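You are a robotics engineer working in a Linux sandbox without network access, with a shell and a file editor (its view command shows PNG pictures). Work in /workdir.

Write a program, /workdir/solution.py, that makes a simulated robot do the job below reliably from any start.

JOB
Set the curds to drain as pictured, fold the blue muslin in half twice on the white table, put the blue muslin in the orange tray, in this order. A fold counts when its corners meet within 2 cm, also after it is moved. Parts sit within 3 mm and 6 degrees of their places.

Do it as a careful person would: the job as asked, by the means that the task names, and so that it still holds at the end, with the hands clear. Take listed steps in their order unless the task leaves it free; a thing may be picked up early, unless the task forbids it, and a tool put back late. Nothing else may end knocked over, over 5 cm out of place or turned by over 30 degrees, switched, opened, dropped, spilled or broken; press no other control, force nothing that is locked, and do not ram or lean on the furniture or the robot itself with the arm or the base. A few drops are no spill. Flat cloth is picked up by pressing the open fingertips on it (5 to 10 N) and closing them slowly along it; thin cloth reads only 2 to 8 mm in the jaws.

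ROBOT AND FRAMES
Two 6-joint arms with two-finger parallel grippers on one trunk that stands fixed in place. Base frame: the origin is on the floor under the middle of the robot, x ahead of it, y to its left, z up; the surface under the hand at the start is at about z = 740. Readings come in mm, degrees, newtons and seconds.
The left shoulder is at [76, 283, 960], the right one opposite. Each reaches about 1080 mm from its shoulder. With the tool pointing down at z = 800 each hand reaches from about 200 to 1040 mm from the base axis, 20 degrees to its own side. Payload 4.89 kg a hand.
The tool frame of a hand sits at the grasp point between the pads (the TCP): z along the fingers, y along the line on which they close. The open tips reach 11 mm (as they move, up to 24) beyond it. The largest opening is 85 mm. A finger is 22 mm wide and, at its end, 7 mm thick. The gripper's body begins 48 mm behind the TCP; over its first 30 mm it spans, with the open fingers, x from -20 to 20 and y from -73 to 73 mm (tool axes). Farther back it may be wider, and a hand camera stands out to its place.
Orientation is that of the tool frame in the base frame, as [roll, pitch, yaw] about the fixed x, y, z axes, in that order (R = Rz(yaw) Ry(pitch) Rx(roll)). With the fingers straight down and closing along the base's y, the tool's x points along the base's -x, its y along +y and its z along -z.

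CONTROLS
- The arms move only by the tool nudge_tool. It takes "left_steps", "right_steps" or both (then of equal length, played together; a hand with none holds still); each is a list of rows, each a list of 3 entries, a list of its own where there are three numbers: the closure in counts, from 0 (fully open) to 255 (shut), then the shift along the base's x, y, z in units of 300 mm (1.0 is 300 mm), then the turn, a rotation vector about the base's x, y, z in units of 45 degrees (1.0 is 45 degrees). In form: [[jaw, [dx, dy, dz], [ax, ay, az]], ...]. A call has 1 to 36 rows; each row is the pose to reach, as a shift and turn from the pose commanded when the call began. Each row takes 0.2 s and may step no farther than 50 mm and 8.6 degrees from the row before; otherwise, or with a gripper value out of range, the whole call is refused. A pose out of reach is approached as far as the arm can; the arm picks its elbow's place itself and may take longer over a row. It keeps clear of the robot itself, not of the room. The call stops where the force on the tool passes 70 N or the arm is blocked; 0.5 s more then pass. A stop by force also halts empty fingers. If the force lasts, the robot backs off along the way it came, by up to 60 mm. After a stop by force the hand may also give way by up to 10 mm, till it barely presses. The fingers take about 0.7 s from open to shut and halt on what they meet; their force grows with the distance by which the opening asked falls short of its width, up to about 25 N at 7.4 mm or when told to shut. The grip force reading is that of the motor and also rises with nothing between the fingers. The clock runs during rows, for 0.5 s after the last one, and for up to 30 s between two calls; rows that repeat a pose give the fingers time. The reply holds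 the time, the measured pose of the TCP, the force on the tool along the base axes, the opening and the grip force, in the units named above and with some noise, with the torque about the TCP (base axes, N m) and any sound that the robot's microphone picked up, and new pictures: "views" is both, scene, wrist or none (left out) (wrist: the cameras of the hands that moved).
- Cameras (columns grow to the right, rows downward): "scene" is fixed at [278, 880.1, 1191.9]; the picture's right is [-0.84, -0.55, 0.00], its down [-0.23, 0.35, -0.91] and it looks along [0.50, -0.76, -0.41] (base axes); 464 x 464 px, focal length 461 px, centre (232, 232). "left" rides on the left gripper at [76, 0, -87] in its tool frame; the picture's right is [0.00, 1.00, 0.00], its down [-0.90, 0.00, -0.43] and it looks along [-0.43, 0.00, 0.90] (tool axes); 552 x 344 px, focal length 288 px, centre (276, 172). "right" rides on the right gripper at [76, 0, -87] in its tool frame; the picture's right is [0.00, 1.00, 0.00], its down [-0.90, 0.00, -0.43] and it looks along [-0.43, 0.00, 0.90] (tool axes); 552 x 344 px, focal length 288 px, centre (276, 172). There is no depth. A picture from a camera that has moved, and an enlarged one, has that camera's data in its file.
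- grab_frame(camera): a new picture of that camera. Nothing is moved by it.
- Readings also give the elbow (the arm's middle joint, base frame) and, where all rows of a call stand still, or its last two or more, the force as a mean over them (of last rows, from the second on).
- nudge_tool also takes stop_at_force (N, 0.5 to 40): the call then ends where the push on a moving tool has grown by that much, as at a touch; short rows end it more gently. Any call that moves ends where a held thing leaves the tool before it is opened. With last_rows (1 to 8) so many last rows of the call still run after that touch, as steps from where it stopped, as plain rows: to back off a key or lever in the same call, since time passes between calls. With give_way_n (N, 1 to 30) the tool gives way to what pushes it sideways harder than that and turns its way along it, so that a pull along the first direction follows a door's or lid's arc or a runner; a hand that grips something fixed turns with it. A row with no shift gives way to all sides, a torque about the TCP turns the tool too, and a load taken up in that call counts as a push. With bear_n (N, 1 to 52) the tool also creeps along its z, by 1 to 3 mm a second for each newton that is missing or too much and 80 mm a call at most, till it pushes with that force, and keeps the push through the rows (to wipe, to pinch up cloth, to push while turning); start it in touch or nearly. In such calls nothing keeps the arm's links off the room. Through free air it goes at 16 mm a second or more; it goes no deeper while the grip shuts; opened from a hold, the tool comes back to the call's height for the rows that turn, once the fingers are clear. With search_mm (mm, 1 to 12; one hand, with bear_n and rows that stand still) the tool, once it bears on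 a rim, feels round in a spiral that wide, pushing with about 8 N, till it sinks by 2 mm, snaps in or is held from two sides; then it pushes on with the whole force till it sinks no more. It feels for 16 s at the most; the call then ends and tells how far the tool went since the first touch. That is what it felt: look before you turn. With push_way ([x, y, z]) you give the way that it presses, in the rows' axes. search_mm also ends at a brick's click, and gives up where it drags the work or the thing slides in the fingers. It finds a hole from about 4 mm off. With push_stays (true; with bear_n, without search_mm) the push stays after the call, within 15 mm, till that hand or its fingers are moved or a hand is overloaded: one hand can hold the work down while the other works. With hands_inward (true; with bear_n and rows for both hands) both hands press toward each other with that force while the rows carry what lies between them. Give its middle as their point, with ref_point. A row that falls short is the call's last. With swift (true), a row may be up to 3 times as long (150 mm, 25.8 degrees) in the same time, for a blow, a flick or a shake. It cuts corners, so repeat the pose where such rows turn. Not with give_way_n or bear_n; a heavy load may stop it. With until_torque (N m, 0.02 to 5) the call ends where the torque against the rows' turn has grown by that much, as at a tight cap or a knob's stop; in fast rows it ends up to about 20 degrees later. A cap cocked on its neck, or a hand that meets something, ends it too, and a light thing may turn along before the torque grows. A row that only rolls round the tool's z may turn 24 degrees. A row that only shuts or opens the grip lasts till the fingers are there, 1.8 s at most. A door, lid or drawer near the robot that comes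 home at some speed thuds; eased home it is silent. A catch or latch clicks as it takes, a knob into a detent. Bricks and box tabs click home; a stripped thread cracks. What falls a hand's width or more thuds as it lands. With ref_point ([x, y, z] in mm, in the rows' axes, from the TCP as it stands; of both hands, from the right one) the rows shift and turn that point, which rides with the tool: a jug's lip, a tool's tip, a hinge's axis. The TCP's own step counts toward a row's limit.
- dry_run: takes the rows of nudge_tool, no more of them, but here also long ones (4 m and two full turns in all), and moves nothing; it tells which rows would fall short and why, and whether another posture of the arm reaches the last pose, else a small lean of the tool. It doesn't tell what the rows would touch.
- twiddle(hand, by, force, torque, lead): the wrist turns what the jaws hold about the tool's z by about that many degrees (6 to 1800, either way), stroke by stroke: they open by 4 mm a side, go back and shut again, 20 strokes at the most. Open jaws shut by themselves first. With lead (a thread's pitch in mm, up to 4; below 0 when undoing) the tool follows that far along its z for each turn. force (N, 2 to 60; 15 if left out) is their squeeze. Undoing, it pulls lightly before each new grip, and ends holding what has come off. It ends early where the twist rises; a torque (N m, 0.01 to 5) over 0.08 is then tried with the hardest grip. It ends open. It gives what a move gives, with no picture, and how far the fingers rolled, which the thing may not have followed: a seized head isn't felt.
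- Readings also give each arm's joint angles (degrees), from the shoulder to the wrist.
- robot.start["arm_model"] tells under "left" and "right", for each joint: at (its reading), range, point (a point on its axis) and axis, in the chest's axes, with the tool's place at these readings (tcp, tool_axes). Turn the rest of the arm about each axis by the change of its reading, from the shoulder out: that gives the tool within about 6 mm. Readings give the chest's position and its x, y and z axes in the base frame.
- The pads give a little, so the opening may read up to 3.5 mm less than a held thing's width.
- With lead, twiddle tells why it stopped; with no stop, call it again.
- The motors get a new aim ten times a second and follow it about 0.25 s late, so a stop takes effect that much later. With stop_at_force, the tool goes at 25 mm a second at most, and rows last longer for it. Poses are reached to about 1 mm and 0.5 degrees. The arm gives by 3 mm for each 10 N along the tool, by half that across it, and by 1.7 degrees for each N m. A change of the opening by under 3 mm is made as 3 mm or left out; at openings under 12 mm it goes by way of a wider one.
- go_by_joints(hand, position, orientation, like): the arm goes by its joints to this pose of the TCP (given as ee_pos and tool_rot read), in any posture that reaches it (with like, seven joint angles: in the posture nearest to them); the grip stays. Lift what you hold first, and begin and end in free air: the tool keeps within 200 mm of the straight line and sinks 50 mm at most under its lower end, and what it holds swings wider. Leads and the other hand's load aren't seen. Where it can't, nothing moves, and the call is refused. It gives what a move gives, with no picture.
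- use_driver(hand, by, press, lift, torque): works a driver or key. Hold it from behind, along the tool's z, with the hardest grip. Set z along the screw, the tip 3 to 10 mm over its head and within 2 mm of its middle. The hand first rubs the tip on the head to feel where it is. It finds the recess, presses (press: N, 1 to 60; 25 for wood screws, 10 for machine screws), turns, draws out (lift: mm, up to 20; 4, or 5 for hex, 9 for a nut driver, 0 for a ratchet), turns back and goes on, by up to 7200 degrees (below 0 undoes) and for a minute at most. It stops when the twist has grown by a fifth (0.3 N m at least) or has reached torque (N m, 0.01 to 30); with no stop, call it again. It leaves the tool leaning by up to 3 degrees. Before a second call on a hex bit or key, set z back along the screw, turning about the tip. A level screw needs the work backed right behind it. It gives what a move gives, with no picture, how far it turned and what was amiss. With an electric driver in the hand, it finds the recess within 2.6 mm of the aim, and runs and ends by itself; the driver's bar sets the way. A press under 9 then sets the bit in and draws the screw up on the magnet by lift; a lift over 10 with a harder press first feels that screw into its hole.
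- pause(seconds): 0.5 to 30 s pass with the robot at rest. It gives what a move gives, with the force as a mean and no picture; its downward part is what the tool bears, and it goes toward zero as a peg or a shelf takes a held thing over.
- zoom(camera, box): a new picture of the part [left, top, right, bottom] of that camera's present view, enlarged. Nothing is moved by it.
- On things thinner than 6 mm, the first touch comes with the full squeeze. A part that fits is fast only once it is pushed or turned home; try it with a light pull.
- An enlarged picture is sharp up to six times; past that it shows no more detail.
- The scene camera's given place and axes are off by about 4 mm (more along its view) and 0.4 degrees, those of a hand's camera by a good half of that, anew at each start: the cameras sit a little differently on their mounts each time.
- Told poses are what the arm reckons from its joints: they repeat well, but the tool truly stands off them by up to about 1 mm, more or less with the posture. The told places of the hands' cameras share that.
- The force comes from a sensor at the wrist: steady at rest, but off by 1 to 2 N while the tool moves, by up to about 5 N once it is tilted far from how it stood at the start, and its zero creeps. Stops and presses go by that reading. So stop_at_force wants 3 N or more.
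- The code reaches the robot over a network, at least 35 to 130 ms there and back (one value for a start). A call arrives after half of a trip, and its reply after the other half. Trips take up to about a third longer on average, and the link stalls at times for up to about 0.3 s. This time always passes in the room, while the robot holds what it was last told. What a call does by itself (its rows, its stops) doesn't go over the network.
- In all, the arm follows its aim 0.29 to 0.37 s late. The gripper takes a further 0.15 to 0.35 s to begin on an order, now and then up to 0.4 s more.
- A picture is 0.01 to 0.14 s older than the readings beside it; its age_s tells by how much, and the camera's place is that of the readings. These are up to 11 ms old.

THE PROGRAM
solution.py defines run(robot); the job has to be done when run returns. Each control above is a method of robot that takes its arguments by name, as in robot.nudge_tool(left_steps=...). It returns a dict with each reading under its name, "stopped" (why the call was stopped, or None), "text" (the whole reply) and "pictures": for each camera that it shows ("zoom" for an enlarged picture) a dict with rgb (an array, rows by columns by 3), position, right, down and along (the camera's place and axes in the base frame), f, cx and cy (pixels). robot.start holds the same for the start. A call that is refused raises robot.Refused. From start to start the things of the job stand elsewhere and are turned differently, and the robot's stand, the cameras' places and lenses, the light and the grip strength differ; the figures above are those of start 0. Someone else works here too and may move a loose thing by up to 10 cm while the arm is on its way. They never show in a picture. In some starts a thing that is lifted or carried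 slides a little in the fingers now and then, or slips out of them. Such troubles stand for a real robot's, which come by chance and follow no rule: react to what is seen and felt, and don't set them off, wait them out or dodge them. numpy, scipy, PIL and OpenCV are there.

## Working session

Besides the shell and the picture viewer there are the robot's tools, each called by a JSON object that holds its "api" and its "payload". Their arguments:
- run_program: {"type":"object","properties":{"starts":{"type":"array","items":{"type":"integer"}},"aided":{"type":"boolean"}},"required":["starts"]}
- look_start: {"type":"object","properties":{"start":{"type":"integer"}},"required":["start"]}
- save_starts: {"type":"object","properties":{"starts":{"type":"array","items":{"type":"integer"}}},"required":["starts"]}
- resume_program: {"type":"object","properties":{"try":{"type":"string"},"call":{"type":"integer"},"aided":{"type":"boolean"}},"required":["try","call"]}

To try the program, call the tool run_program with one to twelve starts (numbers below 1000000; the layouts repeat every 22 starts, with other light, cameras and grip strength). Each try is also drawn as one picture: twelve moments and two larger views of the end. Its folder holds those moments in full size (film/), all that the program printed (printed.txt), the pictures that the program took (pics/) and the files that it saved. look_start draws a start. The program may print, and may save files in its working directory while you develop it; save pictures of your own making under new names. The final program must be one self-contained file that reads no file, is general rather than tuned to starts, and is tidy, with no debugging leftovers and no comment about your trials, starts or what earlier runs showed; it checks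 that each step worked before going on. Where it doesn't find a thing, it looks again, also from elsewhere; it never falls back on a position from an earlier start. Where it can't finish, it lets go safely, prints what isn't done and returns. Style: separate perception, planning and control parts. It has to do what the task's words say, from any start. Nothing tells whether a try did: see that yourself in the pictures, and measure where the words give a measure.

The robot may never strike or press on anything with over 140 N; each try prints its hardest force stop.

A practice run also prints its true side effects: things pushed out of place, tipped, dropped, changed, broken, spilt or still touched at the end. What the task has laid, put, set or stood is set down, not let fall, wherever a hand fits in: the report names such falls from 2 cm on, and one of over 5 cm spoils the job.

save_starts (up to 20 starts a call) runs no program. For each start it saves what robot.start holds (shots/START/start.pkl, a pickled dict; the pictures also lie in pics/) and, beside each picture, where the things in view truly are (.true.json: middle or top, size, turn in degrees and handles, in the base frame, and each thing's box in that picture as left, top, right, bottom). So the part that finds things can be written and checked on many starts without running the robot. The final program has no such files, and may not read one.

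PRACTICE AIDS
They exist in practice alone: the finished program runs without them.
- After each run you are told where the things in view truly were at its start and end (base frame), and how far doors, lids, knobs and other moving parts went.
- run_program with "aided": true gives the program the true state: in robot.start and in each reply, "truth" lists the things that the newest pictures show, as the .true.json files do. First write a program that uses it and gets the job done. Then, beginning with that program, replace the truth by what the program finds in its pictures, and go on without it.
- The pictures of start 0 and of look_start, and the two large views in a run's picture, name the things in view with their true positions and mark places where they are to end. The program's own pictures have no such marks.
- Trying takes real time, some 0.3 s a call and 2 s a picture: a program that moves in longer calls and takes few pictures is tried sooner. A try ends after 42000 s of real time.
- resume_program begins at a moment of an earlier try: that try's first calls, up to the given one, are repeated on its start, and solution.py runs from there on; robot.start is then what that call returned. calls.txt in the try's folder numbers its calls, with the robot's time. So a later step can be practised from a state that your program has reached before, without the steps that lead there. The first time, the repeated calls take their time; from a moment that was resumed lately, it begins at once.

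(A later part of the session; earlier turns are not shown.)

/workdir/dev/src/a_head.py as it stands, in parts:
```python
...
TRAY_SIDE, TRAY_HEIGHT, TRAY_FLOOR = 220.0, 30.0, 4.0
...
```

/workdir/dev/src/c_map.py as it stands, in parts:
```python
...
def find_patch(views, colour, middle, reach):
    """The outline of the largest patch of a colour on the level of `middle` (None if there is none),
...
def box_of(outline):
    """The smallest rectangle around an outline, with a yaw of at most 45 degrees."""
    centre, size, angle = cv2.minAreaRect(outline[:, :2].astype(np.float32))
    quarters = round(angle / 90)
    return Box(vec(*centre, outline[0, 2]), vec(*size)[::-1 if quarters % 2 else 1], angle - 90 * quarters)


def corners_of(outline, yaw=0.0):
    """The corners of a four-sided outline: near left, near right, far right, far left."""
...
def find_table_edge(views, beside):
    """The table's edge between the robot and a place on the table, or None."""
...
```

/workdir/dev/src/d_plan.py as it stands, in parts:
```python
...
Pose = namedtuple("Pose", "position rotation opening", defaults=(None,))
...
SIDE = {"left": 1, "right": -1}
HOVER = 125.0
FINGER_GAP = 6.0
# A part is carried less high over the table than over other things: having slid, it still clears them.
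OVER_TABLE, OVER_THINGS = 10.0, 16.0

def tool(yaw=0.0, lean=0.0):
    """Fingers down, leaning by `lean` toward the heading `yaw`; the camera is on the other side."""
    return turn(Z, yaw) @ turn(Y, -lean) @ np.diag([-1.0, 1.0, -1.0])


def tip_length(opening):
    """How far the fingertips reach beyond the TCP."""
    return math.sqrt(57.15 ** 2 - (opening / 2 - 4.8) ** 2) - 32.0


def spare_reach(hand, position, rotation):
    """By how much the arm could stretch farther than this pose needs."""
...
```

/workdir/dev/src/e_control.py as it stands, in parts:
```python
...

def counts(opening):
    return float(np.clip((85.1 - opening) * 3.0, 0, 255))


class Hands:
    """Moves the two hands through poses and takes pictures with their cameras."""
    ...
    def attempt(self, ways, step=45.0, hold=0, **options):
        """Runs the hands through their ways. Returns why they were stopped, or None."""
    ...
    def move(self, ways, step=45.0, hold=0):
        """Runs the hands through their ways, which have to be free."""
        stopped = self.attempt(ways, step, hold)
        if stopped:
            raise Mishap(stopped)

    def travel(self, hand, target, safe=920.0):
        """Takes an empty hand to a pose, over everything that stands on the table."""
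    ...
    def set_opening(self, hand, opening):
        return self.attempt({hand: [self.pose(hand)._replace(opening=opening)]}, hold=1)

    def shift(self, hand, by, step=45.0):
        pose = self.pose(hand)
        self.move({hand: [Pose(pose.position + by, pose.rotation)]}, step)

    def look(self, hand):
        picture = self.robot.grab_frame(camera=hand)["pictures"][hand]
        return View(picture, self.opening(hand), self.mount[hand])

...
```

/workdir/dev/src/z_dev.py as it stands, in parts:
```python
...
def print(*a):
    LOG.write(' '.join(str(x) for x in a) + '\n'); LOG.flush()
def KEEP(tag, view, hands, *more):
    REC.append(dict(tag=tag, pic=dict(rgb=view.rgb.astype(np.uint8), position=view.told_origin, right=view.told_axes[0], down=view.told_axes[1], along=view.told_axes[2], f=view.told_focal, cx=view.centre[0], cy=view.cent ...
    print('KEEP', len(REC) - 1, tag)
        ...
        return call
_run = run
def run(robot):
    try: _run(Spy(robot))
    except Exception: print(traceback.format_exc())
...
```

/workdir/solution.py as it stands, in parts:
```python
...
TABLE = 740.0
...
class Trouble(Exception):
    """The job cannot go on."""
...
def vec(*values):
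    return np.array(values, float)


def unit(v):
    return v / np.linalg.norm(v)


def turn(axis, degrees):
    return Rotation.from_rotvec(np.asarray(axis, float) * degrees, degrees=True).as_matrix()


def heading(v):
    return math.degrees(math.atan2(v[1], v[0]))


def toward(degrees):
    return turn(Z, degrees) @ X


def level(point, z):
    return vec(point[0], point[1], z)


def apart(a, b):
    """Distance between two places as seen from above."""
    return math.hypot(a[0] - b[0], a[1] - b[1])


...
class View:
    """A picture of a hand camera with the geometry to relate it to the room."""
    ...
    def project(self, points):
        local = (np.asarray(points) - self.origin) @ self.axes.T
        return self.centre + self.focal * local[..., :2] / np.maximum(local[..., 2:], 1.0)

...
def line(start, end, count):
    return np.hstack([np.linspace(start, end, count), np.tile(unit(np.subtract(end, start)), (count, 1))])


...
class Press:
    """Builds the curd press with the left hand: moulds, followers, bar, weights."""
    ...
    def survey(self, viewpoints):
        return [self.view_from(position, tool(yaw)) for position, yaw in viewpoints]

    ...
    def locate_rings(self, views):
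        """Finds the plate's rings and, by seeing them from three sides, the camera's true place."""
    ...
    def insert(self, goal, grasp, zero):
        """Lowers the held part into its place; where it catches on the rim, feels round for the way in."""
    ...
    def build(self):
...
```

```bash
cd /workdir && cat > dev/src/d_sheet.py <<'E'
def at_tips(hand, tips, rotation, opening=None):
    """The pose with the nearly shut fingertips at `tips`, leaning outward as far as the arm's reach needs."""
    sideways = np.cross(unit(level(tips - vec(60, 420 * SIDE[hand], 0), 0)), Z)
    for lean in range(45):
        leaning = turn(sideways, lean) @ rotation
        pose = Pose(tips - tip_length(0) * leaning[:, 2], leaning, opening)
        if spare_reach(hand, pose.position, leaning) > 10:
            break
    return pose


def clamp_tool(roll, lean=CLAMP_LEAN, bearing=0.0):
    """Fingers pointing onto the table from outside its edge; with a roll of 90 either way they close up and down."""
    return turn(Z, bearing) @ turn(Y, -lean) @ tool(roll)


def fold_arc(start, end, degrees):
    """A point on the way of a corner that is folded over, low enough to leave the cloth slack."""
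    angle = math.radians(degrees)
    share = (1 - math.cos(angle) * (1 - 0.1 * math.sin(angle))) / 2
    return start + (end - start) * share + Z * 0.375 * apart(start, end) * math.sin(angle)


def midline(outline):
    """The ends of the line along which a flat cloth folds corner on corner, the left one first."""
    corners = corners_of(outline, box_of(outline).yaw)
    across = unit(unit(corners[3] - corners[1]) + unit(corners[0] - corners[2]))
    offsets = outline - corners.mean(0)
    along = offsets[np.abs(offsets @ np.cross(across, Z)) < 10] @ across
    return [corners.mean(0) + across * end for end in (along.max(), along.min())]


def crease_corner(outline, inset):
    """The point of a folded cloth's left edge that lies `inset` from its crease; all in the edge's frame."""
    from_left = outline[:, 1].max() - outline[:, 1]
    x = outline[(from_left > 20) & (from_left < 50), 0].max() - inset
    return vec(x, outline[np.abs(outline[:, 0] - x) < 10, 1].max(), 0)


def lies_within(outline, tray):
    return np.abs((outline - tray.centre) @ turn(Z, tray.yaw))[:, :2].max() < TRAY_SIDE / 2


E
python3 - <<'E'
p='/workdir/dev/src/d_plan.py'; s=open(p).read()
s=s.replace('''FINGER_GAP = 6.0
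''','''FINGER_GAP = 6.0
CLAMP_LEAN = 60.0
''')
open(p,'w').write(s)
p='/workdir/dev/src/e_control.py'; s=open(p).read()
s=s.replace('''    def shift(self, hand, by, step=45.0):''','''    def shut(self, hand, **options):
        """Shuts the fingers; cloth that gives way between them can end that early."""
        for _ in range(3):
            if not self.attempt({hand: [self.pose(hand)._replace(opening=0.0)]}, hold=2, **options):
                return

    def pinch(self, drifts):
        """Presses the open fingertips on cloth and closes them slowly, while each hand shifts by its drift."""
        self.attempt({hand: [self.pose(hand)] for hand in drifts}, hold=4, bear_n=PINCH_FORCE)
        count = round(max(map(self.opening, drifts)) / 3.4)
        ways = {}
        for hand, drift in drifts.items():
            here = self.pose(hand)
            ways[hand] = [Pose(here.position + drift * min(1.0, k / count), here.rotation,
                               self.opening(hand) * max(0.0, 1 - (k + 1) / count)) for k in range(count + 1)]
        if self.attempt(ways, bear_n=PINCH_FORCE):
            for hand in drifts:
                self.shut(hand, bear_n=PINCH_FORCE)

    def shift(self, hand, by, step=45.0):''')
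s=s.replace('''def counts(opening):''','''PINCH_FORCE = 7.0


def counts(opening):''')
open(p,'w').write(s)
E
cat > dev/src/g_muslin.py <<'E'
# ----------------------------------------------------------- the job: muslin

TUNE = dict(back=3.7, over=21.0, ahead=7.0, high=18.0, side=0.0, pitch=-15.0, bearing=25.0, first=-125.0, last=72.0, trail=30.0, wide=60.0, inset=16.0, drop=16.0)


class Muslin:
    """Folds the muslin twice, with its corners over the table's edge where they can be clamped, and stows it."""

    CLOTH_AREAS = (vec(830, -120, TABLE), vec(800, 20, TABLE), vec(760, -200, TABLE))
    TRAY_AREAS = (vec(860, -440, TABLE), vec(800, -300, TABLE), vec(760, -540, TABLE))

    def __init__(self, hands):
        self.hands = hands
        self.edge = None
        self.side = None

    def pose(self, hand, tips, rotation, opening=None):
        """The pose for fingertips and an orientation that are given in the frame of the table's edge."""
        frame = turn(Z, self.edge.yaw)
        return at_tips(hand, self.edge.origin + frame @ tips, frame @ rotation, opening)

    def from_edge(self, points):
        return (points - self.edge.origin) @ turn(Z, self.edge.yaw)

    def view_from(self, hand, tips, yaw):
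        self.hands.travel(hand, at_tips(hand, tips, tool(yaw), 85.0), 880.0)
        return self.hands.look(hand)

    def holds(self, *hands):
        return all(0.9 < self.hands.opening(hand) < 9 for hand in hands)

    def find_flat(self):
        """The outline of the open cloth; the table's edge is measured with it."""
        areas = list(self.CLOTH_AREAS)
        for _ in range(5):
            area = areas.pop(0) if areas else area
            views = [self.view_from("left", area + offset, -90) for offset in (vec(-110, 100, 260), vec(-80, -40, 255))]
            outline, whole = find_patch(views, "blue", level(area, TABLE + 1), 330)
            for view in views: KEEP("flat", view, self.hands)
            if outline is None:
                continue
            self.edge = find_table_edge(views, outline[outline[:, 0].argmin()] * X + area[1] * Y)
            if whole and self.edge:
                return outline
            areas.insert(0, level(box_of(outline).centre, TABLE))
        raise Trouble("the muslin was not found")

    def find_folded(self, along):
        """The outline of the cloth at the table's edge, in the edge's frame."""
        for rise in (220, 290):
            view = self.view_from("left", self.pose("left", vec(25, along, rise), tool()).position - 24 * Z, self.edge.yaw)
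            outline, whole = find_patch([view], "blue", self.edge.origin + vec(80, along, 3), 330)
            KEEP("folded", view, self.hands)
            if whole:
                return self.from_edge(outline) * vec(1, 1, 0)
        raise Trouble("the muslin is not where it was laid")

    def pinch_midline(self):
        """Pinches the open cloth at both ends of its middle line. Returns the two places in the edge's frame."""
        hands = self.hands
        for _ in range(3):
            hands.travel("right", Pose(vec(620, -480, 1000), tool(), 85.0))
            outline = self.from_edge(self.find_flat()) * vec(1, 1, 0)
            left, right = midline(outline)
            self.side, across = apart(left, right), unit(left - right)
            spots = {"left": left - 12 * across, "right": right + 12 * across}
            spots = {hand: spot - TUNE['back'] * np.cross(across, Z) for hand, spot in spots.items()}
            print("FLAT", self.edge, corners_of(outline)[:, :2].ravel(), spots)

            def over(rise, opening=35.0):
                return {hand: self.pose(hand, spot + rise * Z, tool(heading(across)), opening) for hand, spot in spots.items()}

            for hand, pose in over(150).items():
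                hands.travel(hand, pose)
            hands.move({hand: [over(rise)[hand] for rise in (45, 12, 4)] for hand in spots}, hold=1)
            hands.pinch({hand: np.zeros(3) for hand in spots})
            if self.holds(*spots):
                return spots
            print("Trying again: the muslin is not in both hands")
            hands.move({hand: [over(rise)[hand] for rise in (1, 20, 150)] for hand in spots}, 25.0)
        raise Trouble("the muslin could not be pinched up")

    def fold_once(self, limit):
        """Lifts the cloth by its middle line and draws it over the table's edge, its middle no farther left than `limit`."""
        hands = self.hands
        spots = self.pinch_midline()
        middle, span = (spots["left"] + spots["right"]) / 2, spots["left"] - spots["right"]
        half = np.linalg.norm(span) / 2 - 1
        along = min(middle[1], self.from_edge(limit)[1])
        end = self.side / 2 - 12 - TUNE['over']

        def both(places, step, yaw=90.0, opening=None, hold=0):
            hands.move({hand: [self.pose(hand, place + toward(yaw) * half * SIDE[hand], tool(yaw), opening)
                               for place in places] for hand in SIDE}, step, hold)

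        both([middle + 30 * Z, middle + 160 * Z], 18.0, heading(span), hold=2)
        both([vec(x, along, z) for x, z in ((-43, 160), (-43, 60), (-3, 40), (end - 40, 25), (end, 12))], 25.0)
        held = self.holds(*SIDE)
        both([vec(end, along, 12)], 25.0, opening=30.0, hold=1)
        both([vec(end + x, along, z) for x, z in ((8, 12), (45, 12), (50, 30), (20, 140))], 30.0)
        hands.move({"left": [self.pose("left", vec(55, along + 170, 200), tool(40), 85.0)] * 2,
                    "right": [self.pose("right", vec(35, along - 220, 170), tool(90)),
                              self.pose("right", vec(-60, along - 140, 120), clamp_tool(90, 40), 40.0)]})
        outline = self.find_folded(along + 70)
        print("FOLD1", held, corners_of(outline)[:, :2].ravel(), box_of(outline))
        if not held or np.abs(box_of(outline).size - vec(self.side / 2, self.side) - 6).max() > 16:
            raise Trouble("the first fold came out askew")
        return outline

    def clamp(self, tips, roll, bearing, opening):
        """Shuts the right hand on the corners that stand out over the table's edge."""
        rotation, inward = clamp_tool(roll, bearing=bearing), toward(bearing)
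        for deeper in (0.0, 3.0):
            way = [self.pose("right", tips + inward * x + z * Z, rotation, opening) for x, z in ((-48, -2), (deeper, -1))]
            self.hands.move({"right": way}, 35.0, hold=1)
            self.hands.move({"right": [self.pose("right", tips + inward * deeper, rotation)]})
            self.hands.shut("right")
            if self.holds("right"):
                return
            print("Trying again: the muslin's corners are not in the hand")
            self.hands.set_opening("right", opening)
        raise Trouble("the muslin's corners could not be clamped")

    def pinch_corner(self, spot):
        """Pinches both layers at the cloth's left edge, with the outer finger doing all the closing."""
        hands = self.hands
        for gap in (4.0, 7.0, 2.0):
            hands.move({"left": [self.pose("left", spot + vec(0, gap - 20, z), tool(), 40.0) for z in (130, 14, 4)]}, hold=1)
            hands.pinch({"left": -18 * toward(self.edge.yaw + 90)})
            if self.holds("left"):
                return spot + (gap - 38) * Y
            print("Trying again: the muslin's crease is not in the hand")
            hands.set_opening("left", 30.0)
            hands.shift("left", 30 * Z)
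        raise Trouble("the muslin's crease could not be pinched up")

    def fold_again(self, outline):
        """Takes the left end of the folded cloth in both hands and lays it on the right end."""
        hands = self.hands
        near_left, near_right = corners_of(outline)[:2]
        mirror = (near_left[1] + near_right[1]) / 2

        def opposite(point):
            return vec(point[0] + near_right[0] - near_left[0], 2 * mirror - point[1], 0)

        corner = vec(-3, near_left[1] - 14, 1)
        hands.move({"right": [self.pose("right", corner + vec(-50, 0, 40), clamp_tool(90), 40.0)]}, 40.0)
        self.clamp(corner, 90, 0, 40.0)
        crease = self.pinch_corner(crease_corner(outline, TUNE['inset']))
        corner_end, crease_end = opposite(corner) + vec(TUNE['ahead'], TUNE['side'], TUNE['high']), opposite(crease) + vec(0, 6, 14)
        angles = (15, 35, 60, 90, 115, 140, 160, 172, 180)
        rolls = np.interp(angles, (0, 50, 110, 165, 180), (90, 25, -25, -85, -90))
        pitches = [turn(X, pitch) @ tool() for pitch in np.interp(angles, (60, 180), (0, TUNE['pitch']))]
        hands.move({"left": [self.pose("left", fold_arc(crease, crease_end, a), pitch) for a, pitch in zip(angles, pitches)],
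                    "right": [self.pose("right", fold_arc(corner, corner_end, a), clamp_tool(roll))
                              for a, roll in zip(angles, rolls)]}, 22.0, hold=1)
        PEEK(hands, "arc", 130)
        held = self.holds(*SIDE)
        hands.set_opening("left", 30.0)
        hands.move({"left": [self.pose("left", crease_end + vec(0, -15, 25), pitches[-1]),
                             self.pose("left", crease_end + vec(0, -15, 60), tool()),
                             self.pose("left", vec(25, mirror - 50, 190), tool(), 85.0)]}, 35.0)
        hands.set_opening("right", 16.0)
        hands.move({"right": [self.pose("right", corner_end + vec(x, 0, z), clamp_tool(-90), opening)
                              for x, z, opening in ((-15, -2, None), (-50, -4, None), (-58, -14, 45.0))]}, 25.0)
        outline = self.find_folded(mirror - 50)
        print("FOLD2", held, corners_of(outline)[:, :2].ravel(), box_of(outline))
        if not held or np.abs(box_of(outline).size - self.side / 2 - 12).max() > 20:
            raise Trouble("the second fold came out askew")
        return outline

    def find_tray(self):
        for area in self.TRAY_AREAS:
            views = [self.view_from("right", area + vec(-80, 0, 320), 0)]
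            tray = find_tray(views, area, 280)
            if not tray:
                views.append(self.view_from("right", area + vec(-20, 80, 300), -90))
                tray = find_tray(views, area, 280)
            if tray:
                return tray
        raise Trouble("the tray was not found")

    def stow(self, outline, tray):
        """Lifts the folded cloth by its four corners and lays it along a diagonal of the tray."""
        hands, bearing = self.hands, TUNE['bearing']
        hands.travel("left", Pose(vec(600, 250, 1000), tool()))
        corner = vec(-3 - 11 * math.sin(math.radians(bearing)), corners_of(outline)[1, 1] + 22, 1)
        self.clamp(corner, -90, bearing, TUNE['wide'])
        PEEK(hands, "clamp4", 110)
        hands.move({"right": [self.pose("right", corner + toward(45) * run + rise * Z, clamp_tool(-90, lean, bearing))
                              for run, rise, lean in ((0, 20, 51), (15, 80, 30), (50, 160, 12), (90, 225, 0))]}, 25.0)
        way_in = min(tray.yaw + 45 + 90 * np.arange(-3, 2), key=lambda course: abs(course + 110))
        yaw = way_in + 90 - 0.6 * (45 - bearing)

        def over_tray(run, rise, lean=0.0, opening=None):
            rotation = turn(toward(way_in + 90), lean) @ tool(yaw)
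            return at_tips("right", level(tray.centre, TABLE + rise) + toward(way_in) * run, rotation, opening)

        first, last, trail = TUNE['first'], TUNE['last'], TUNE['trail']
        hands.move({"right": [over_tray(first, 225)]}, 25.0, hold=2)
        PEEK(hands, "hang", 170); KEEP("hang", hands.look("right"), hands)
        if not self.holds("right"):
            raise Trouble("the muslin left the fingers")
        hands.move({"right": [over_tray(first + (last - first) * share, rise, trail * share) for share, rise
                              in ((0.05, 185), (0.4, 120), (0.775, 55), (1.0, TUNE['drop']))]}, 22.0)
        PEEK(hands, "laid", 130)
        hands.set_opening("right", 34.0)
        hands.move({"right": [over_tray(last + 15, 40, trail), over_tray(last + 15, 90)]}, 30.0)
        view = self.view_from("right", level(tray.centre - 70 * X, TABLE + 270), 0)
        KEEP("end", view, hands)
        outline, whole = find_patch([view], "blue", level(tray.centre, TABLE + TRAY_FLOOR + 4), 200)
        print("END", whole and (box_of(outline), lies_within(outline, find_tray([view], tray.centre, 200) or tray)))
        PEEK(hands, "end", 130)


E
cat > dev/src/y_run.py <<'E'
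def run(robot):
    hands = Hands(robot)
    hands.travel("right", Pose(vec(620, -480, 1000), tool(), 85.0))
    press, muslin = Press(hands), Muslin(hands)
    if MODE == "cloth":
        press.locate_rings(press.survey(press.VIEWPOINTS[1:2]))
    else:
        press.build()
    if MODE == "press":
        return
    tray = muslin.find_tray()
    outline = muslin.fold_once(press.rings["green"] - 230 * Y)
    outline = muslin.fold_again(outline)
    muslin.stow(outline, tray)
E
python3 - <<'E'
p='/workdir/dev/src/z_dev.py'; s=open(p).read()
s=s.replace('''_run = run
def run(robot):
''','''def PEEK(hands, tag, half):
    robot = hands.robot; pic = robot.start['pictures'].get('scene') or robot.grab_frame(camera='scene')['pictures']['scene']
    pose = hands.pose('right'); P = pose.position + 24 * pose.rotation[:, 2]
    P = P - 100 * Z if tag == 'hang' else level(P + (70 * X if tag == 'end' else 0), 755)
    u, v = View(pic, 85).project(P); w = max(39, half * pic['f'] / np.linalg.norm(P - pic['position']))
    u = np.clip(u, w, 464 - w); v = np.clip(v, w, 464 - w); print('PEEK', tag)
    robot.robot.cloth = None; robot.cloth = None
    r = robot.zoom(camera='scene', box=[int(u - w), int(v - w), int(u + w), int(v + w)])
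    KEEP('peek ' + tag, View(r['pictures']['zoom'], 85), hands)
STARTS={(606,349):0,(642,390):1,(623,270):2,(690,405):3,(687,326):4,(560,331):5,(376,645):6,(515,328):7,(675,423):8,(369,643):9,(652,351):10,(619,328):11}
#CONF
_run = run
def run(robot):
    p = robot.start['left_ee_pos']; TUNE.update(VARIANTS.get(STARTS.get((int(p[0]), int(p[1]))), {})); print('TUNE', TUNE)
''').replace("    robot.robot.cloth = None; robot.cloth = None\n","    robot.cloth = None\n")
open(p,'w').write(s)
E
cat > dev/mk.sh <<'E'
cd /workdir; cat dev/src/[a-y]_*.py > solution.py; [ "$1" = final ] || { sed '/^#CONF/r dev/conf.py' dev/src/z_dev.py >> solution.py; }; python3 -m py_compile solution.py
E
cat > dev/conf.py <<'E'
MODE = "cloth"
VARIANTS = {}
E
sh dev/mk.sh && grep -n "def tip_length" -A3 solution.py && python3 -c "
import math; print(math.sqrt(57.15**2-4.8**2)-32)"
```

```text
475:def tip_length(opening):
476-    """How far the fingertips reach beyond the TCP."""
477-    return math.sqrt(57.15 ** 2 - (opening / 2 - 4.8) ** 2) - 32.0
478-
24.94806844836794
```

```bash
cd /workdir && python3 - <<'E'
p='/workdir/dev/src/d_sheet.py'; s=open(p).read()
s=s.replace("tips - tip_length(0) * leaning[:, 2]","tips - SHUT_TIPS * leaning[:, 2]")
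open(p,'w').write(s)
p='/workdir/dev/src/d_plan.py'; s=open(p).read()
s=s.replace("CLAMP_LEAN = 60.0\n","CLAMP_LEAN = 60.0\nSHUT_TIPS = 24.0\n")
open(p,'w').write(s)
p='/workdir/dev/src/g_muslin.py'; s=open(p).read()
s=s.replace('''    def pose(self, hand, tips, rotation, opening=None):
        """The pose for fingertips and an orientation that are given in the frame of the table's edge."""
        frame = turn(Z, self.edge.yaw)
        return at_tips(hand, self.edge.origin + frame @ tips, frame @ rotation, opening)

    def from_edge(self, points):
        return (points - self.edge.origin) @ turn(Z, self.edge.yaw)
''','''    def from_edge(self, points):
        return (points - self.edge.origin) @ turn(Z, self.edge.yaw)

    def in_base(self, point):
        return self.edge.origin + turn(Z, self.edge.yaw) @ point

    def pose(self, hand, tips, rotation, opening=None):
        """The pose for fingertips and an orientation that are given in the frame of the table's edge."""
        return at_tips(hand, self.in_base(tips), turn(Z, self.edge.yaw) @ rotation, opening)
''')
s=s.replace('''self.view_from("left", self.pose("left", vec(25, along, rise), tool()).position - 24 * Z, self.edge.yaw)''','''self.view_from("left", self.in_base(vec(25, along, rise)), self.edge.yaw)''')
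s=s.replace('''self.edge.origin + vec(80, along, 3), 330)''','''self.in_base(vec(80, along, 3)), 330)''')
open(p,'w').write(s)
E
sh dev/mk.sh
```

```text
(no output)
```

{"api": "run_program", "payload": {"starts": [0,1,2,3], "aided": true}}

```text
start 0: the program ran to its end; ended at 66 s after 37 calls; force stops 0; side effects: none; picture: runs/020_start0/film.png
truly, at the start (base frame, mm): green curd mould middle [851.0, 190.0, 770.0], turned -96.0 degrees; stemmed follower middle [787.0, 323.0, 770.0], turned -85.0 degrees; ring weight middle [772.0, 421.0, 750.0], turned -90.0 degrees; yellow curd mould middle [937.0, 199.0, 770.0], turned -91.0 degrees; stemmed follower middle [772.0, 215.0, 770.0], turned -78.0 degrees; ring weight middle [865.0, 404.0, 750.0], turned -60.0 degrees; red curd mould middle [652.0, 107.0, 770.0], turned -90.0 degrees; stemmed follower middle [888.0, 331.0, 770.0], turned -89.0 degrees; ring weight middle [954.0, 401.0, 750.0], turned -82.0 degrees; pressing bar middle [679.0, 297.0, 746.0], turned -73.0 degrees; blue muslin middle [836.0, -121.0, 740.0], its own corners [[681.0, 38.0, 741.0], [678.0, -265.0, 741.0], [982.0, -273.0, 741.0], [984.0, 29.0, 742.0]], 100% lying open; white table top [950.0, -70.0, 740.0], turned -90.0 degrees; cloth tray top [800.0, -436.0, 744.0], turned -72.0 degrees; orange tray middle [800.0, -436.0, 755.0], turned -72.0 degrees
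truly, at the end (base frame, mm): green curd mould middle [851.0, 190.0, 770.0], turned -96.0 degrees; stemmed follower middle [787.0, 323.0, 770.0], turned -85.0 degrees; ring weight middle [772.0, 421.0, 750.0], turned -90.0 degrees; yellow curd mould middle [937.0, 199.0, 770.0], turned -91.0 degrees; stemmed follower middle [772.0, 215.0, 770.0], turned -78.0 degrees; ring weight middle [865.0, 404.0, 750.0], turned -60.0 degrees; red curd mould middle [652.0, 107.0, 770.0], turned -90.0 degrees; stemmed follower middle [888.0, 331.0, 770.0], turned -89.0 degrees; ring weight middle [954.0, 401.0, 750.0], turned -82.0 degrees; pressing bar middle [679.0, 297.0, 746.0], turned -73.0 degrees; blue muslin middle [653.0, -118.0, 740.0], its own corners [[587.0, 34.0, 742.0], [588.0, -269.0, 740.0], [579.0, -252.0, 704.0], [599.0, 45.0, 741.0]], 52% lying open; white table top [950.0, -70.0, 740.0], turned -90.0 degrees; cloth tray top [800.0, -436.0, 744.0], turned -72.0 degrees; orange tray middle [800.0, -436.0, 755.0], turned -72.0 degrees

start 1: the program ran to its end; ended at 125 s after 61 calls; force stops 0; side effects: none; picture: runs/020_start1/film.png
truly, at the start (base frame, mm): green curd mould middle [849.0, 198.0, 770.0], turned -85.0 degrees; stemmed follower middle [720.0, 286.0, 770.0], turned -89.0 degrees; ring weight middle [759.0, 383.0, 750.0], turned -80.0 degrees; yellow curd mould middle [942.0, 202.0, 770.0], turned -111.0 degrees; stemmed follower middle [790.0, 273.0, 770.0], turned -89.0 degrees; ring weight middle [845.0, 362.0, 750.0], turned -90.0 degrees; red curd mould middle [758.0, 185.0, 770.0], turned -64.0 degrees; stemmed follower middle [916.0, 291.0, 770.0], turned -80.0 degrees; ring weight middle [954.0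, 367.0, 750.0], turned -109.0 degrees; pressing bar middle [657.0, 266.0, 746.0], turned -92.0 degrees; blue muslin middle [836.0, -121.0, 740.0], its own corners [[681.0, 38.0, 741.0], [678.0, -265.0, 741.0], [982.0, -273.0, 741.0], [984.0, 29.0, 742.0]], 100% lying open; white table top [950.0, -70.0, 740.0], turned -90.0 degrees; cloth tray top [919.0, -432.0, 744.0], turned -94.0 degrees
truly, at the end (base frame, mm): green curd mould middle [849.0, 198.0, 770.0], turned -85.0 degrees; stemmed follower middle [720.0, 286.0, 770.0], turned -89.0 degrees; ring weight middle [759.0, 383.0, 750.0], turned -80.0 degrees; yellow curd mould middle [942.0, 202.0, 770.0], turned -111.0 degrees; stemmed follower middle [790.0, 273.0, 770.0], turned -89.0 degrees; ring weight middle [845.0, 362.0, 750.0], turned -90.0 degrees; red curd mould middle [758.0, 185.0, 770.0], turned -64.0 degrees; stemmed follower middle [916.0, 291.0, 770.0], turned -80.0 degrees; ring weight middle [954.0, 367.0, 750.0], turned -109.0 degrees; pressing bar middle [657.0, 266.0, 746.0], turned -92.0 degrees; blue muslin middle [670.0, -119.0, 742.0], its own corners [[611.0, 45.0, 742.0], [583.0, -257.0, 740.0], [588.0, -262.0, 740.0], [620.0, 38.0, 741.0]], 52% lying open; white table top [950.0, -70.0, 740.0], turned -90.0 degrees; cloth tray top [919.0, -432.0, 744.0], turned -94.0 degrees

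start 2: the program ran to its end; ended at 83 s after 48 calls; force stops 0; side effects: none; picture: runs/020_start2/film.png
truly, at the start (base frame, mm): green curd mould middle [851.0, 185.0, 770.0], turned -101.0 degrees; stemmed follower middle [767.0, 240.0, 770.0], turned -111.0 degrees; ring weight middle [766.0, 361.0, 750.0], turned -80.0 degrees; yellow curd mould middle [939.0, 213.0, 770.0], turned -82.0 degrees; stemmed follower middle [842.0, 299.0, 770.0], turned -86.0 degrees; ring weight middle [844.0, 393.0, 750.0], turned -66.0 degrees; red curd mould middle [676.0, 99.0, 770.0], turned -75.0 degrees; stemmed follower middle [952.0, 295.0, 770.0], turned -97.0 degrees; ring weight middle [936.0, 370.0, 750.0], turned -78.0 degrees; pressing bar middle [689.0, 309.0, 746.0], turned -84.0 degrees; blue muslin middle [836.0, -121.0, 740.0], its own corners [[681.0, 38.0, 741.0], [678.0, -265.0, 741.0], [982.0, -273.0, 741.0], [984.0, 29.0, 742.0]], 100% lying open; white table top [950.0, -70.0, 740.0], turned -90.0 degrees; cloth tray top [947.0, -468.0, 744.0], turned -124.0 degrees
truly, at the end (base frame, mm): green curd mould middle [851.0, 185.0, 770.0], turned -101.0 degrees; stemmed follower middle [767.0, 240.0, 770.0], turned -111.0 degrees; ring weight middle [766.0, 361.0, 750.0], turned -80.0 degrees; yellow curd mould middle [939.0, 213.0, 770.0], turned -82.0 degrees; stemmed follower middle [842.0, 299.0, 770.0], turned -86.0 degrees; ring weight middle [844.0, 393.0, 750.0], turned -66.0 degrees; red curd mould middle [676.0, 99.0, 770.0], turned -75.0 degrees; stemmed follower middle [952.0, 295.0, 770.0], turned -97.0 degrees; ring weight middle [936.0, 370.0, 750.0], turned -78.0 degrees; pressing bar middle [689.0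, 309.0, 746.0], turned -84.0 degrees; blue muslin middle [667.0, -123.0, 742.0], its own corners [[606.0, 40.0, 742.0], [585.0, -262.0, 741.0], [589.0, -271.0, 740.0], [610.0, 31.0, 741.0]], 53% lying open; white table top [950.0, -70.0, 740.0], turned -90.0 degrees; cloth tray top [947.0, -468.0, 744.0], turned -124.0 degrees

start 3: the program ran to its end; ended at 127 s after 70 calls; force stops 0; side effects: none; picture: runs/020_start3/film.png
truly, at the start (base frame, mm): green curd mould middle [847.0, 181.0, 770.0], turned -78.0 degrees; stemmed follower middle [749.0, 284.0, 770.0], turned -84.0 degrees; ring weight middle [766.0, 387.0, 750.0], turned -63.0 degrees; yellow curd mould middle [938.0, 202.0, 770.0], turned -104.0 degrees; stemmed follower middle [874.0, 311.0, 770.0], turned -86.0 degrees; ring weight middle [855.0, 408.0, 750.0], turned -119.0 degrees; red curd mould middle [752.0, 192.0, 770.0], turned -90.0 degrees; stemmed follower middle [1021.0, 283.0, 770.0], turned -80.0 degrees; ring weight middle [956.0, 383.0, 750.0], turned -77.0 degrees; pressing bar middle [682.0, 245.0, 746.0], turned -85.0 degrees; blue muslin middle [836.0, -121.0, 740.0], its own corners [[681.0, 38.0, 741.0], [678.0, -265.0, 741.0], [982.0, -273.0, 741.0], [984.0, 29.0, 742.0]], 100% lying open; white table top [950.0, -70.0, 740.0], turned -90.0 degrees; cloth tray top [867.0, -447.0, 744.0], turned -114.0 degrees; old wedge middle [717.0, 764.0, 752.0], turned 10.0 degrees; mustard portion middle [600.0, 765.0, 752.0], turned -90.0 degrees
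truly, at the end (base frame, mm): green curd mould middle [847.0, 181.0, 770.0], turned -78.0 degrees; stemmed follower middle [749.0, 284.0, 770.0], turned -84.0 degrees; ring weight middle [766.0, 387.0, 750.0], turned -63.0 degrees; yellow curd mould middle [938.0, 202.0, 770.0], turned -104.0 degrees; stemmed follower middle [874.0, 311.0, 770.0], turned -86.0 degrees; ring weight middle [855.0, 408.0, 750.0], turned -119.0 degrees; red curd mould middle [752.0, 192.0, 770.0], turned -90.0 degrees; stemmed follower middle [1021.0, 283.0, 770.0], turned -80.0 degrees; ring weight middle [956.0, 383.0, 750.0], turned -77.0 degrees; pressing bar middle [682.0, 245.0, 746.0], turned -85.0 degrees; blue muslin middle [821.0, -393.0, 752.0], its own corners [[900.0, -538.0, 746.0], [670.0, -378.0, 741.0], [670.0, -380.0, 742.0], [912.0, -525.0, 746.0]], 47% lying open; white table top [950.0, -70.0, 740.0], turned -90.0 degrees; cloth tray top [867.0, -447.0, 744.0], turned -114.0 degrees; orange tray middle [867.0, -447.0, 755.0], turned -114.0 degrees
```

```bash
cd /workdir; for s in 0 1 2 3; do echo == $s; grep -v "^#\|^KEEP\|   T \|TUNE\|^  File\|^    " runs/020_start$s/log.txt | cut -c1-250 | tail -14; done; grep "^#" runs/020_start3/log.txt | tail -42 | cut -c1-150
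```

```text
== 0
   CLOTH [[681, 38, 741], [678, -265, 741], [982, -273, 741], [984, 29, 742]] 742.0 1.0
FLAT Edge(origin=array([601.,   0., 740.]), yaw=0.016863869865473318) [  80.8   37.2   78.7 -262.   378.6 -269.8  382.3   29.1] {'left': array([228.8,  17.8,   0. ]), 'right': array([ 223.8, -261. ,    0. ])}
   CLOTH [[697, 38, 741], [694, -265, 741], [964, -271, 741], [962, 32, 742]] 754.0 0.92
   CLOTH [[831, 35, 758], [818, -266, 762], [862, -251, 741], [833, 44, 768]] 908.0 0.13
   CLOTH [[587, 34, 742], [588, -269, 740], [578, -253, 705], [599, 45, 741]] 764.0 0.51
FOLD1 False [ -15.2   33.6  -13.3 -266.9  115.7 -271.3  137.7   22. ] Box(centre=array([  50.5, -115.6,    0. ]), size=array([158.4, 311.3]), yaw=-3.5347137451171875)
Traceback (most recent call last):
<run_path>.Trouble: the first fold came out askew

== 1
   CLOTH [[700, 38, 741], [696, -265, 741], [968, -266, 741], [959, 36, 742]] 755.0 0.91
Trying again: the muslin is not in both hands
   CLOTH [[690, 39, 741], [688, -264, 741], [976, -261, 741], [964, 41, 742]] 755.0 0.97
FLAT Edge(origin=array([600.2,   0. , 740. ]), yaw=0.10675002194793365) [  91.3   37.5   89.1 -261.4  372.6 -258.9  362.6   38. ] {'left': array([224. ,  17.7,   0. ]), 'right': array([ 226.6, -256.6,    0. ])}
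   CLOTH [[706, 43, 741], [694, -260, 741], [965, -258, 741], [939, 43, 742]] 765.0 0.87
   CLOTH [[828, 48, 778], [818, -254, 760], [822, -257, 760], [842, 39, 786]] 918.0 0.11
   CLOTH [[598, 40, 741], [584, -263, 741], [589, -265, 740], [612, 36, 741]] 773.0 0.48
   CLOTH [[611, 45, 742], [583, -257, 740], [588, -262, 740], [620, 38, 741]] 755.0 0.52
FOLD1 True [  11.9   41.3  -14.3 -259.3  131.8 -276.5  147.4   22.8] Box(centre=array([  66.7, -117.1,    0. ]), size=array([158.1, 308.9]), yaw=-4.691413879394531)
Trying again: the muslin's corners are not in the hand
Trying again: the muslin's corners are not in the hand
Traceback (most recent call last):
<run_path>.Trouble: the muslin's corners could not be clamped

== 2
   CLOTH [[681, 38, 741], [678, -265, 741], [982, -273, 741], [984, 29, 742]] 742.0 1.0
FLAT Edge(origin=array([600.8,   0. , 740. ]), yaw=0.20306164842078203) [  81.3   34.    79.2 -262.5  377.2 -272.6  381.5   25.9] {'left': array([228.9,  15.1,   0. ]), 'right': array([ 223.1, -263.6,    0. ])}
   CLOTH [[706, 42, 741], [690, -260, 741], [962, -276, 741], [971, 25, 742]] 754.0 0.92
   CLOTH [[831, 40, 766], [818, -262, 759], [825, -268, 758], [855, 30, 776]] 907.0 0.11
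   CLOTH [[595, 38, 742], [586, -264, 741], [589, -270, 740], [603, 32, 741]] 764.0 0.5
   CLOTH [[606, 40, 742], [585, -262, 741], [589, -271, 740], [610, 31, 741]] 756.0 0.53
FOLD1 True [   7.1   36.7  -11.  -269.7  134.5 -276.2  138.6   17.4] Box(centre=array([  62.9, -119.5,    0. ]), size=array([157.2, 309.5]), yaw=-2.2951278686523438)
Trying again: the muslin's corners are not in the hand
Trying again: the muslin's corners are not in the hand
Traceback (most recent call last):
<run_path>.Trouble: the muslin's corners could not be clamped

== 3
PEEK clamp4
   CLOTH [[592, -268, 750], [600, -271, 745], [604, -277, 741], [601, -274, 748]] 761.0 0.26
   CLOTH [[666, -198, 978], [594, -272, 741], [596, -270, 741], [664, -208, 970]] 978.0 0.17
   CLOTH [[833, -327, 980], [689, -343, 741], [691, -343, 742], [845, -327, 975]] 980.0 0.2
PEEK hang
   CLOTH [[833, -327, 980], [689, -344, 741], [691, -343, 742], [845, -326, 975]] 980.0 0.2
   CLOTH [[905, -519, 770], [670, -378, 741], [670, -380, 742], [916, -519, 758]] 785.0 0.47
PEEK laid
   CLOTH [[905, -519, 769], [670, -378, 741], [670, -380, 742], [916, -519, 757]] 785.0 0.47
   CLOTH [[902, -533, 759], [670, -378, 741], [670, -380, 742], [912, -525, 750]] 784.0 0.47
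   CLOTH [[900, -538, 746], [670, -378, 741], [670, -380, 742], [912, -525, 746]] 784.0 0.47
END False
PEEK end
   CLOTH [[900, -538, 746], [670, -378, 741], [670, -380, 742], [912, -525, 746]] 784.0 0.47
#28 40.8 left [830.8, 16.1, 768.2] [-179.9, -0.1, -91.1] F [0.4, -0.5, 0.0] w 34.9 0.1  
#28 40.8 right [826.6, -262.5, 768.3] [179.9, 0.0, -91.4] F [-0.1, 0.4, 0.0] w 34.9 0.1  
#29 42.5 left [831.2, 16.2, 764.0] [-179.9, -0.1, -91.1] F [-1.7, 0.2, 7.8] w 35.1 0.2  
#29 42.5 right [826.5, -262.4, 763.9] [180.0, 0.0, -91.4] F [0.4, -1.0, 7.3] w 35.1 0.6  
#30 52.2 left [831.3, 16.0, 765.3] [-179.4, -0.2, -91.1] F [0.6, -1.7, 6.3] w 2.0 40.6  
#30 52.2 right [826.8, -262.1, 765.1] [-179.8, 0.2, -91.3] F [-1.2, 0.1, 7.3] w 2.0 40.7  
#31 55.4 left [830.5, 14.7, 919.3] [179.5, -0.1, -91.1] F [-0.2, -0.4, 0.2] w 2.0 40.8  
#31 55.4 right [824.9, -260.8, 920.1] [179.9, -0.2, -90.8] F [-0.4, 0.1, -0.4] w 2.0 41.1  
#32 60.7 left [719.6, 12.7, 777.5] [180.0, 0.2, -89.5] F [-0.2, 0.9, -0.7] w 2.0 40.6  
#32 60.7 right [721.6, -263.7, 776.3] [-180.0, 0.2, -89.8] F [-0.1, -0.4, 0.1] w 2.0 40.9  
#33 62.4 left [719.1, 12.2, 775.0] [180.0, 0.2, -89.5] F [0.0, -0.2, -0.1] w 30.0 0.0  
#33 62.4 right [721.4, -263.7, 776.1] [-180.0, 0.2, -89.8] F [-0.2, -0.1, -0.2] w 30.0 0.0  
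#34 64.8 left [740.0, 12.3, 903.3] [-179.8, -0.5, -90.0] F [-0.4, 0.0, 0.1] w 30.0 0.1  
#34 64.8 right [741.0, -264.4, 902.5] [179.7, -0.2, -89.3] F [0.0, 0.3, -1.2] w 30.0 0.1  
#35 68.3 left [656.0, 43.2, 964.1] [180.0, 0.6, -139.4] F [0.3, -0.5, -0.2] w 85.3 0.2  
#35 68.3 right [527.8, -266.6, 879.9] [-139.9, 0.2, -89.9] F [-1.1, -3.7, 2.0] w 40.0 0.0  
#36 70.4 left [627.0, -56.2, 984.1] [-180.0, -0.2, -179.6] F [0.4, 0.4, -0.8] w 85.3 0.1  
#38 72.0 left [627.3, -56.1, 1054.5] [-180.0, -0.2, -179.6] F [0.1, -0.2, 0.3] w 85.3 0.1  
#40 74.6 right [527.0, 17.6, 792.8] [-119.9, -0.1, -89.9] F [-0.8, -4.6, 2.7] w 40.0 0.1  
#41 76.3 right [578.1, 18.0, 751.9] [-119.9, 0.0, -89.3] F [-0.7, -4.8, 2.6] w 40.0 0.1  
#42 77.3 right [578.2, 18.2, 752.6] [-119.9, 0.0, -89.8] F [-0.8, -4.6, 2.9] w 40.0 0.0  
#43 79.4 right [578.5, 18.5, 755.0] [-119.5, 0.1, -89.9] F [0.3, -4.9, 7.1] w 2.0 40.6  
#44 82.1 left [722.9, 8.8, 767.9] [-179.9, 0.0, -179.7] F [-0.2, -0.6, 0.0] w 40.5 0.1  
#45 83.9 left [723.4, 8.0, 763.2] [-179.6, 0.1, -179.8] F [-1.5, 0.1, 7.5] w 40.7 1.0  
#46 87.2 left [723.5, -8.3, 765.4] [179.9, -0.1, -179.9] F [-3.1, 1.2, 5.9] w 2.0 40.9  
#47 93.5 left [730.1, -216.4, 775.0] [-164.9, 0.0, -179.6] F [-2.2, -2.1, 2.2] w 2.0 40.5  
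#47 93.5 right [593.2, -256.6, 767.5] [119.4, 0.3, 90.5] F [0.9, -3.3, 3.2] w 2.0 40.5  
#49 95.2 left [731.0, -215.7, 773.8] [-164.9, 0.0, -179.6] F [0.7, -1.8, 0.7] w 30.0 0.0  
#50 97.5 left [627.2, -169.3, 953.9] [179.7, 0.3, -179.8] F [0.1, -0.5, 0.2] w 85.3 0.1  
#51 99.1 right [592.7, -256.6, 767.7] [119.5, 0.4, 90.4] F [-0.4, -4.4, 3.1] w 16.0 0.0  
#52 101.2 right [535.3, -257.7, 756.1] [119.9, 0.1, 90.4] F [-0.4, -4.4, 2.6] w 44.8 0.1  
#53 102.3 left [628.0, -169.2, 984.1] [-179.9, -0.1, -179.8] F [-1.0, -0.9, 0.1] w 85.3 0.0  
#55 105.5 left [599.9, 249.7, 999.4] [-179.9, -0.1, -179.8] F [0.1, -0.6, 0.2] w 85.3 0.0  
#56 107.6 right [577.0, -254.5, 751.7] [120.0, -0.5, 115.1] F [0.3, -2.6, 1.9] w 60.1 0.0  
#57 108.5 right [576.1, -255.4, 753.7] [119.7, 0.0, 115.1] F [0.1, -2.2, 2.0] w 60.1 0.1  
#58 110.7 right [576.4, -255.2, 756.2] [119.2, 0.3, 115.2] F [1.3, -0.7, 9.9] w 2.4 41.0  
#60 114.2 right [659.0, -182.2, 986.9] [-179.1, -0.2, 115.3] F [0.0, -0.1, -1.0] w 1.5 40.8  
#61 117.4 right [819.1, -329.1, 989.4] [-179.9, 0.0, -171.3] F [-0.5, 0.2, -0.2] w 1.5 40.8  
#64 121.4 right [893.9, -524.7, 777.5] [150.3, -5.9, -169.5] F [1.4, 4.1, -1.2] w 1.5 40.7  
#66 123.1 right [893.9, -525.1, 776.5] [150.3, -5.9, -169.4] F [1.3, 4.0, -1.2] w 34.4 0.0  
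#67 124.8 right [895.7, -526.4, 854.0] [179.8, 0.0, -170.9] F [-0.6, 0.1, -0.6] w 34.4 0.0  
#68 127.1 right [793.9, -447.4, 1033.9] [-179.7, 0.2, 179.9] F [-0.3, -0.1, 0.0] w 85.3 0.0  
```

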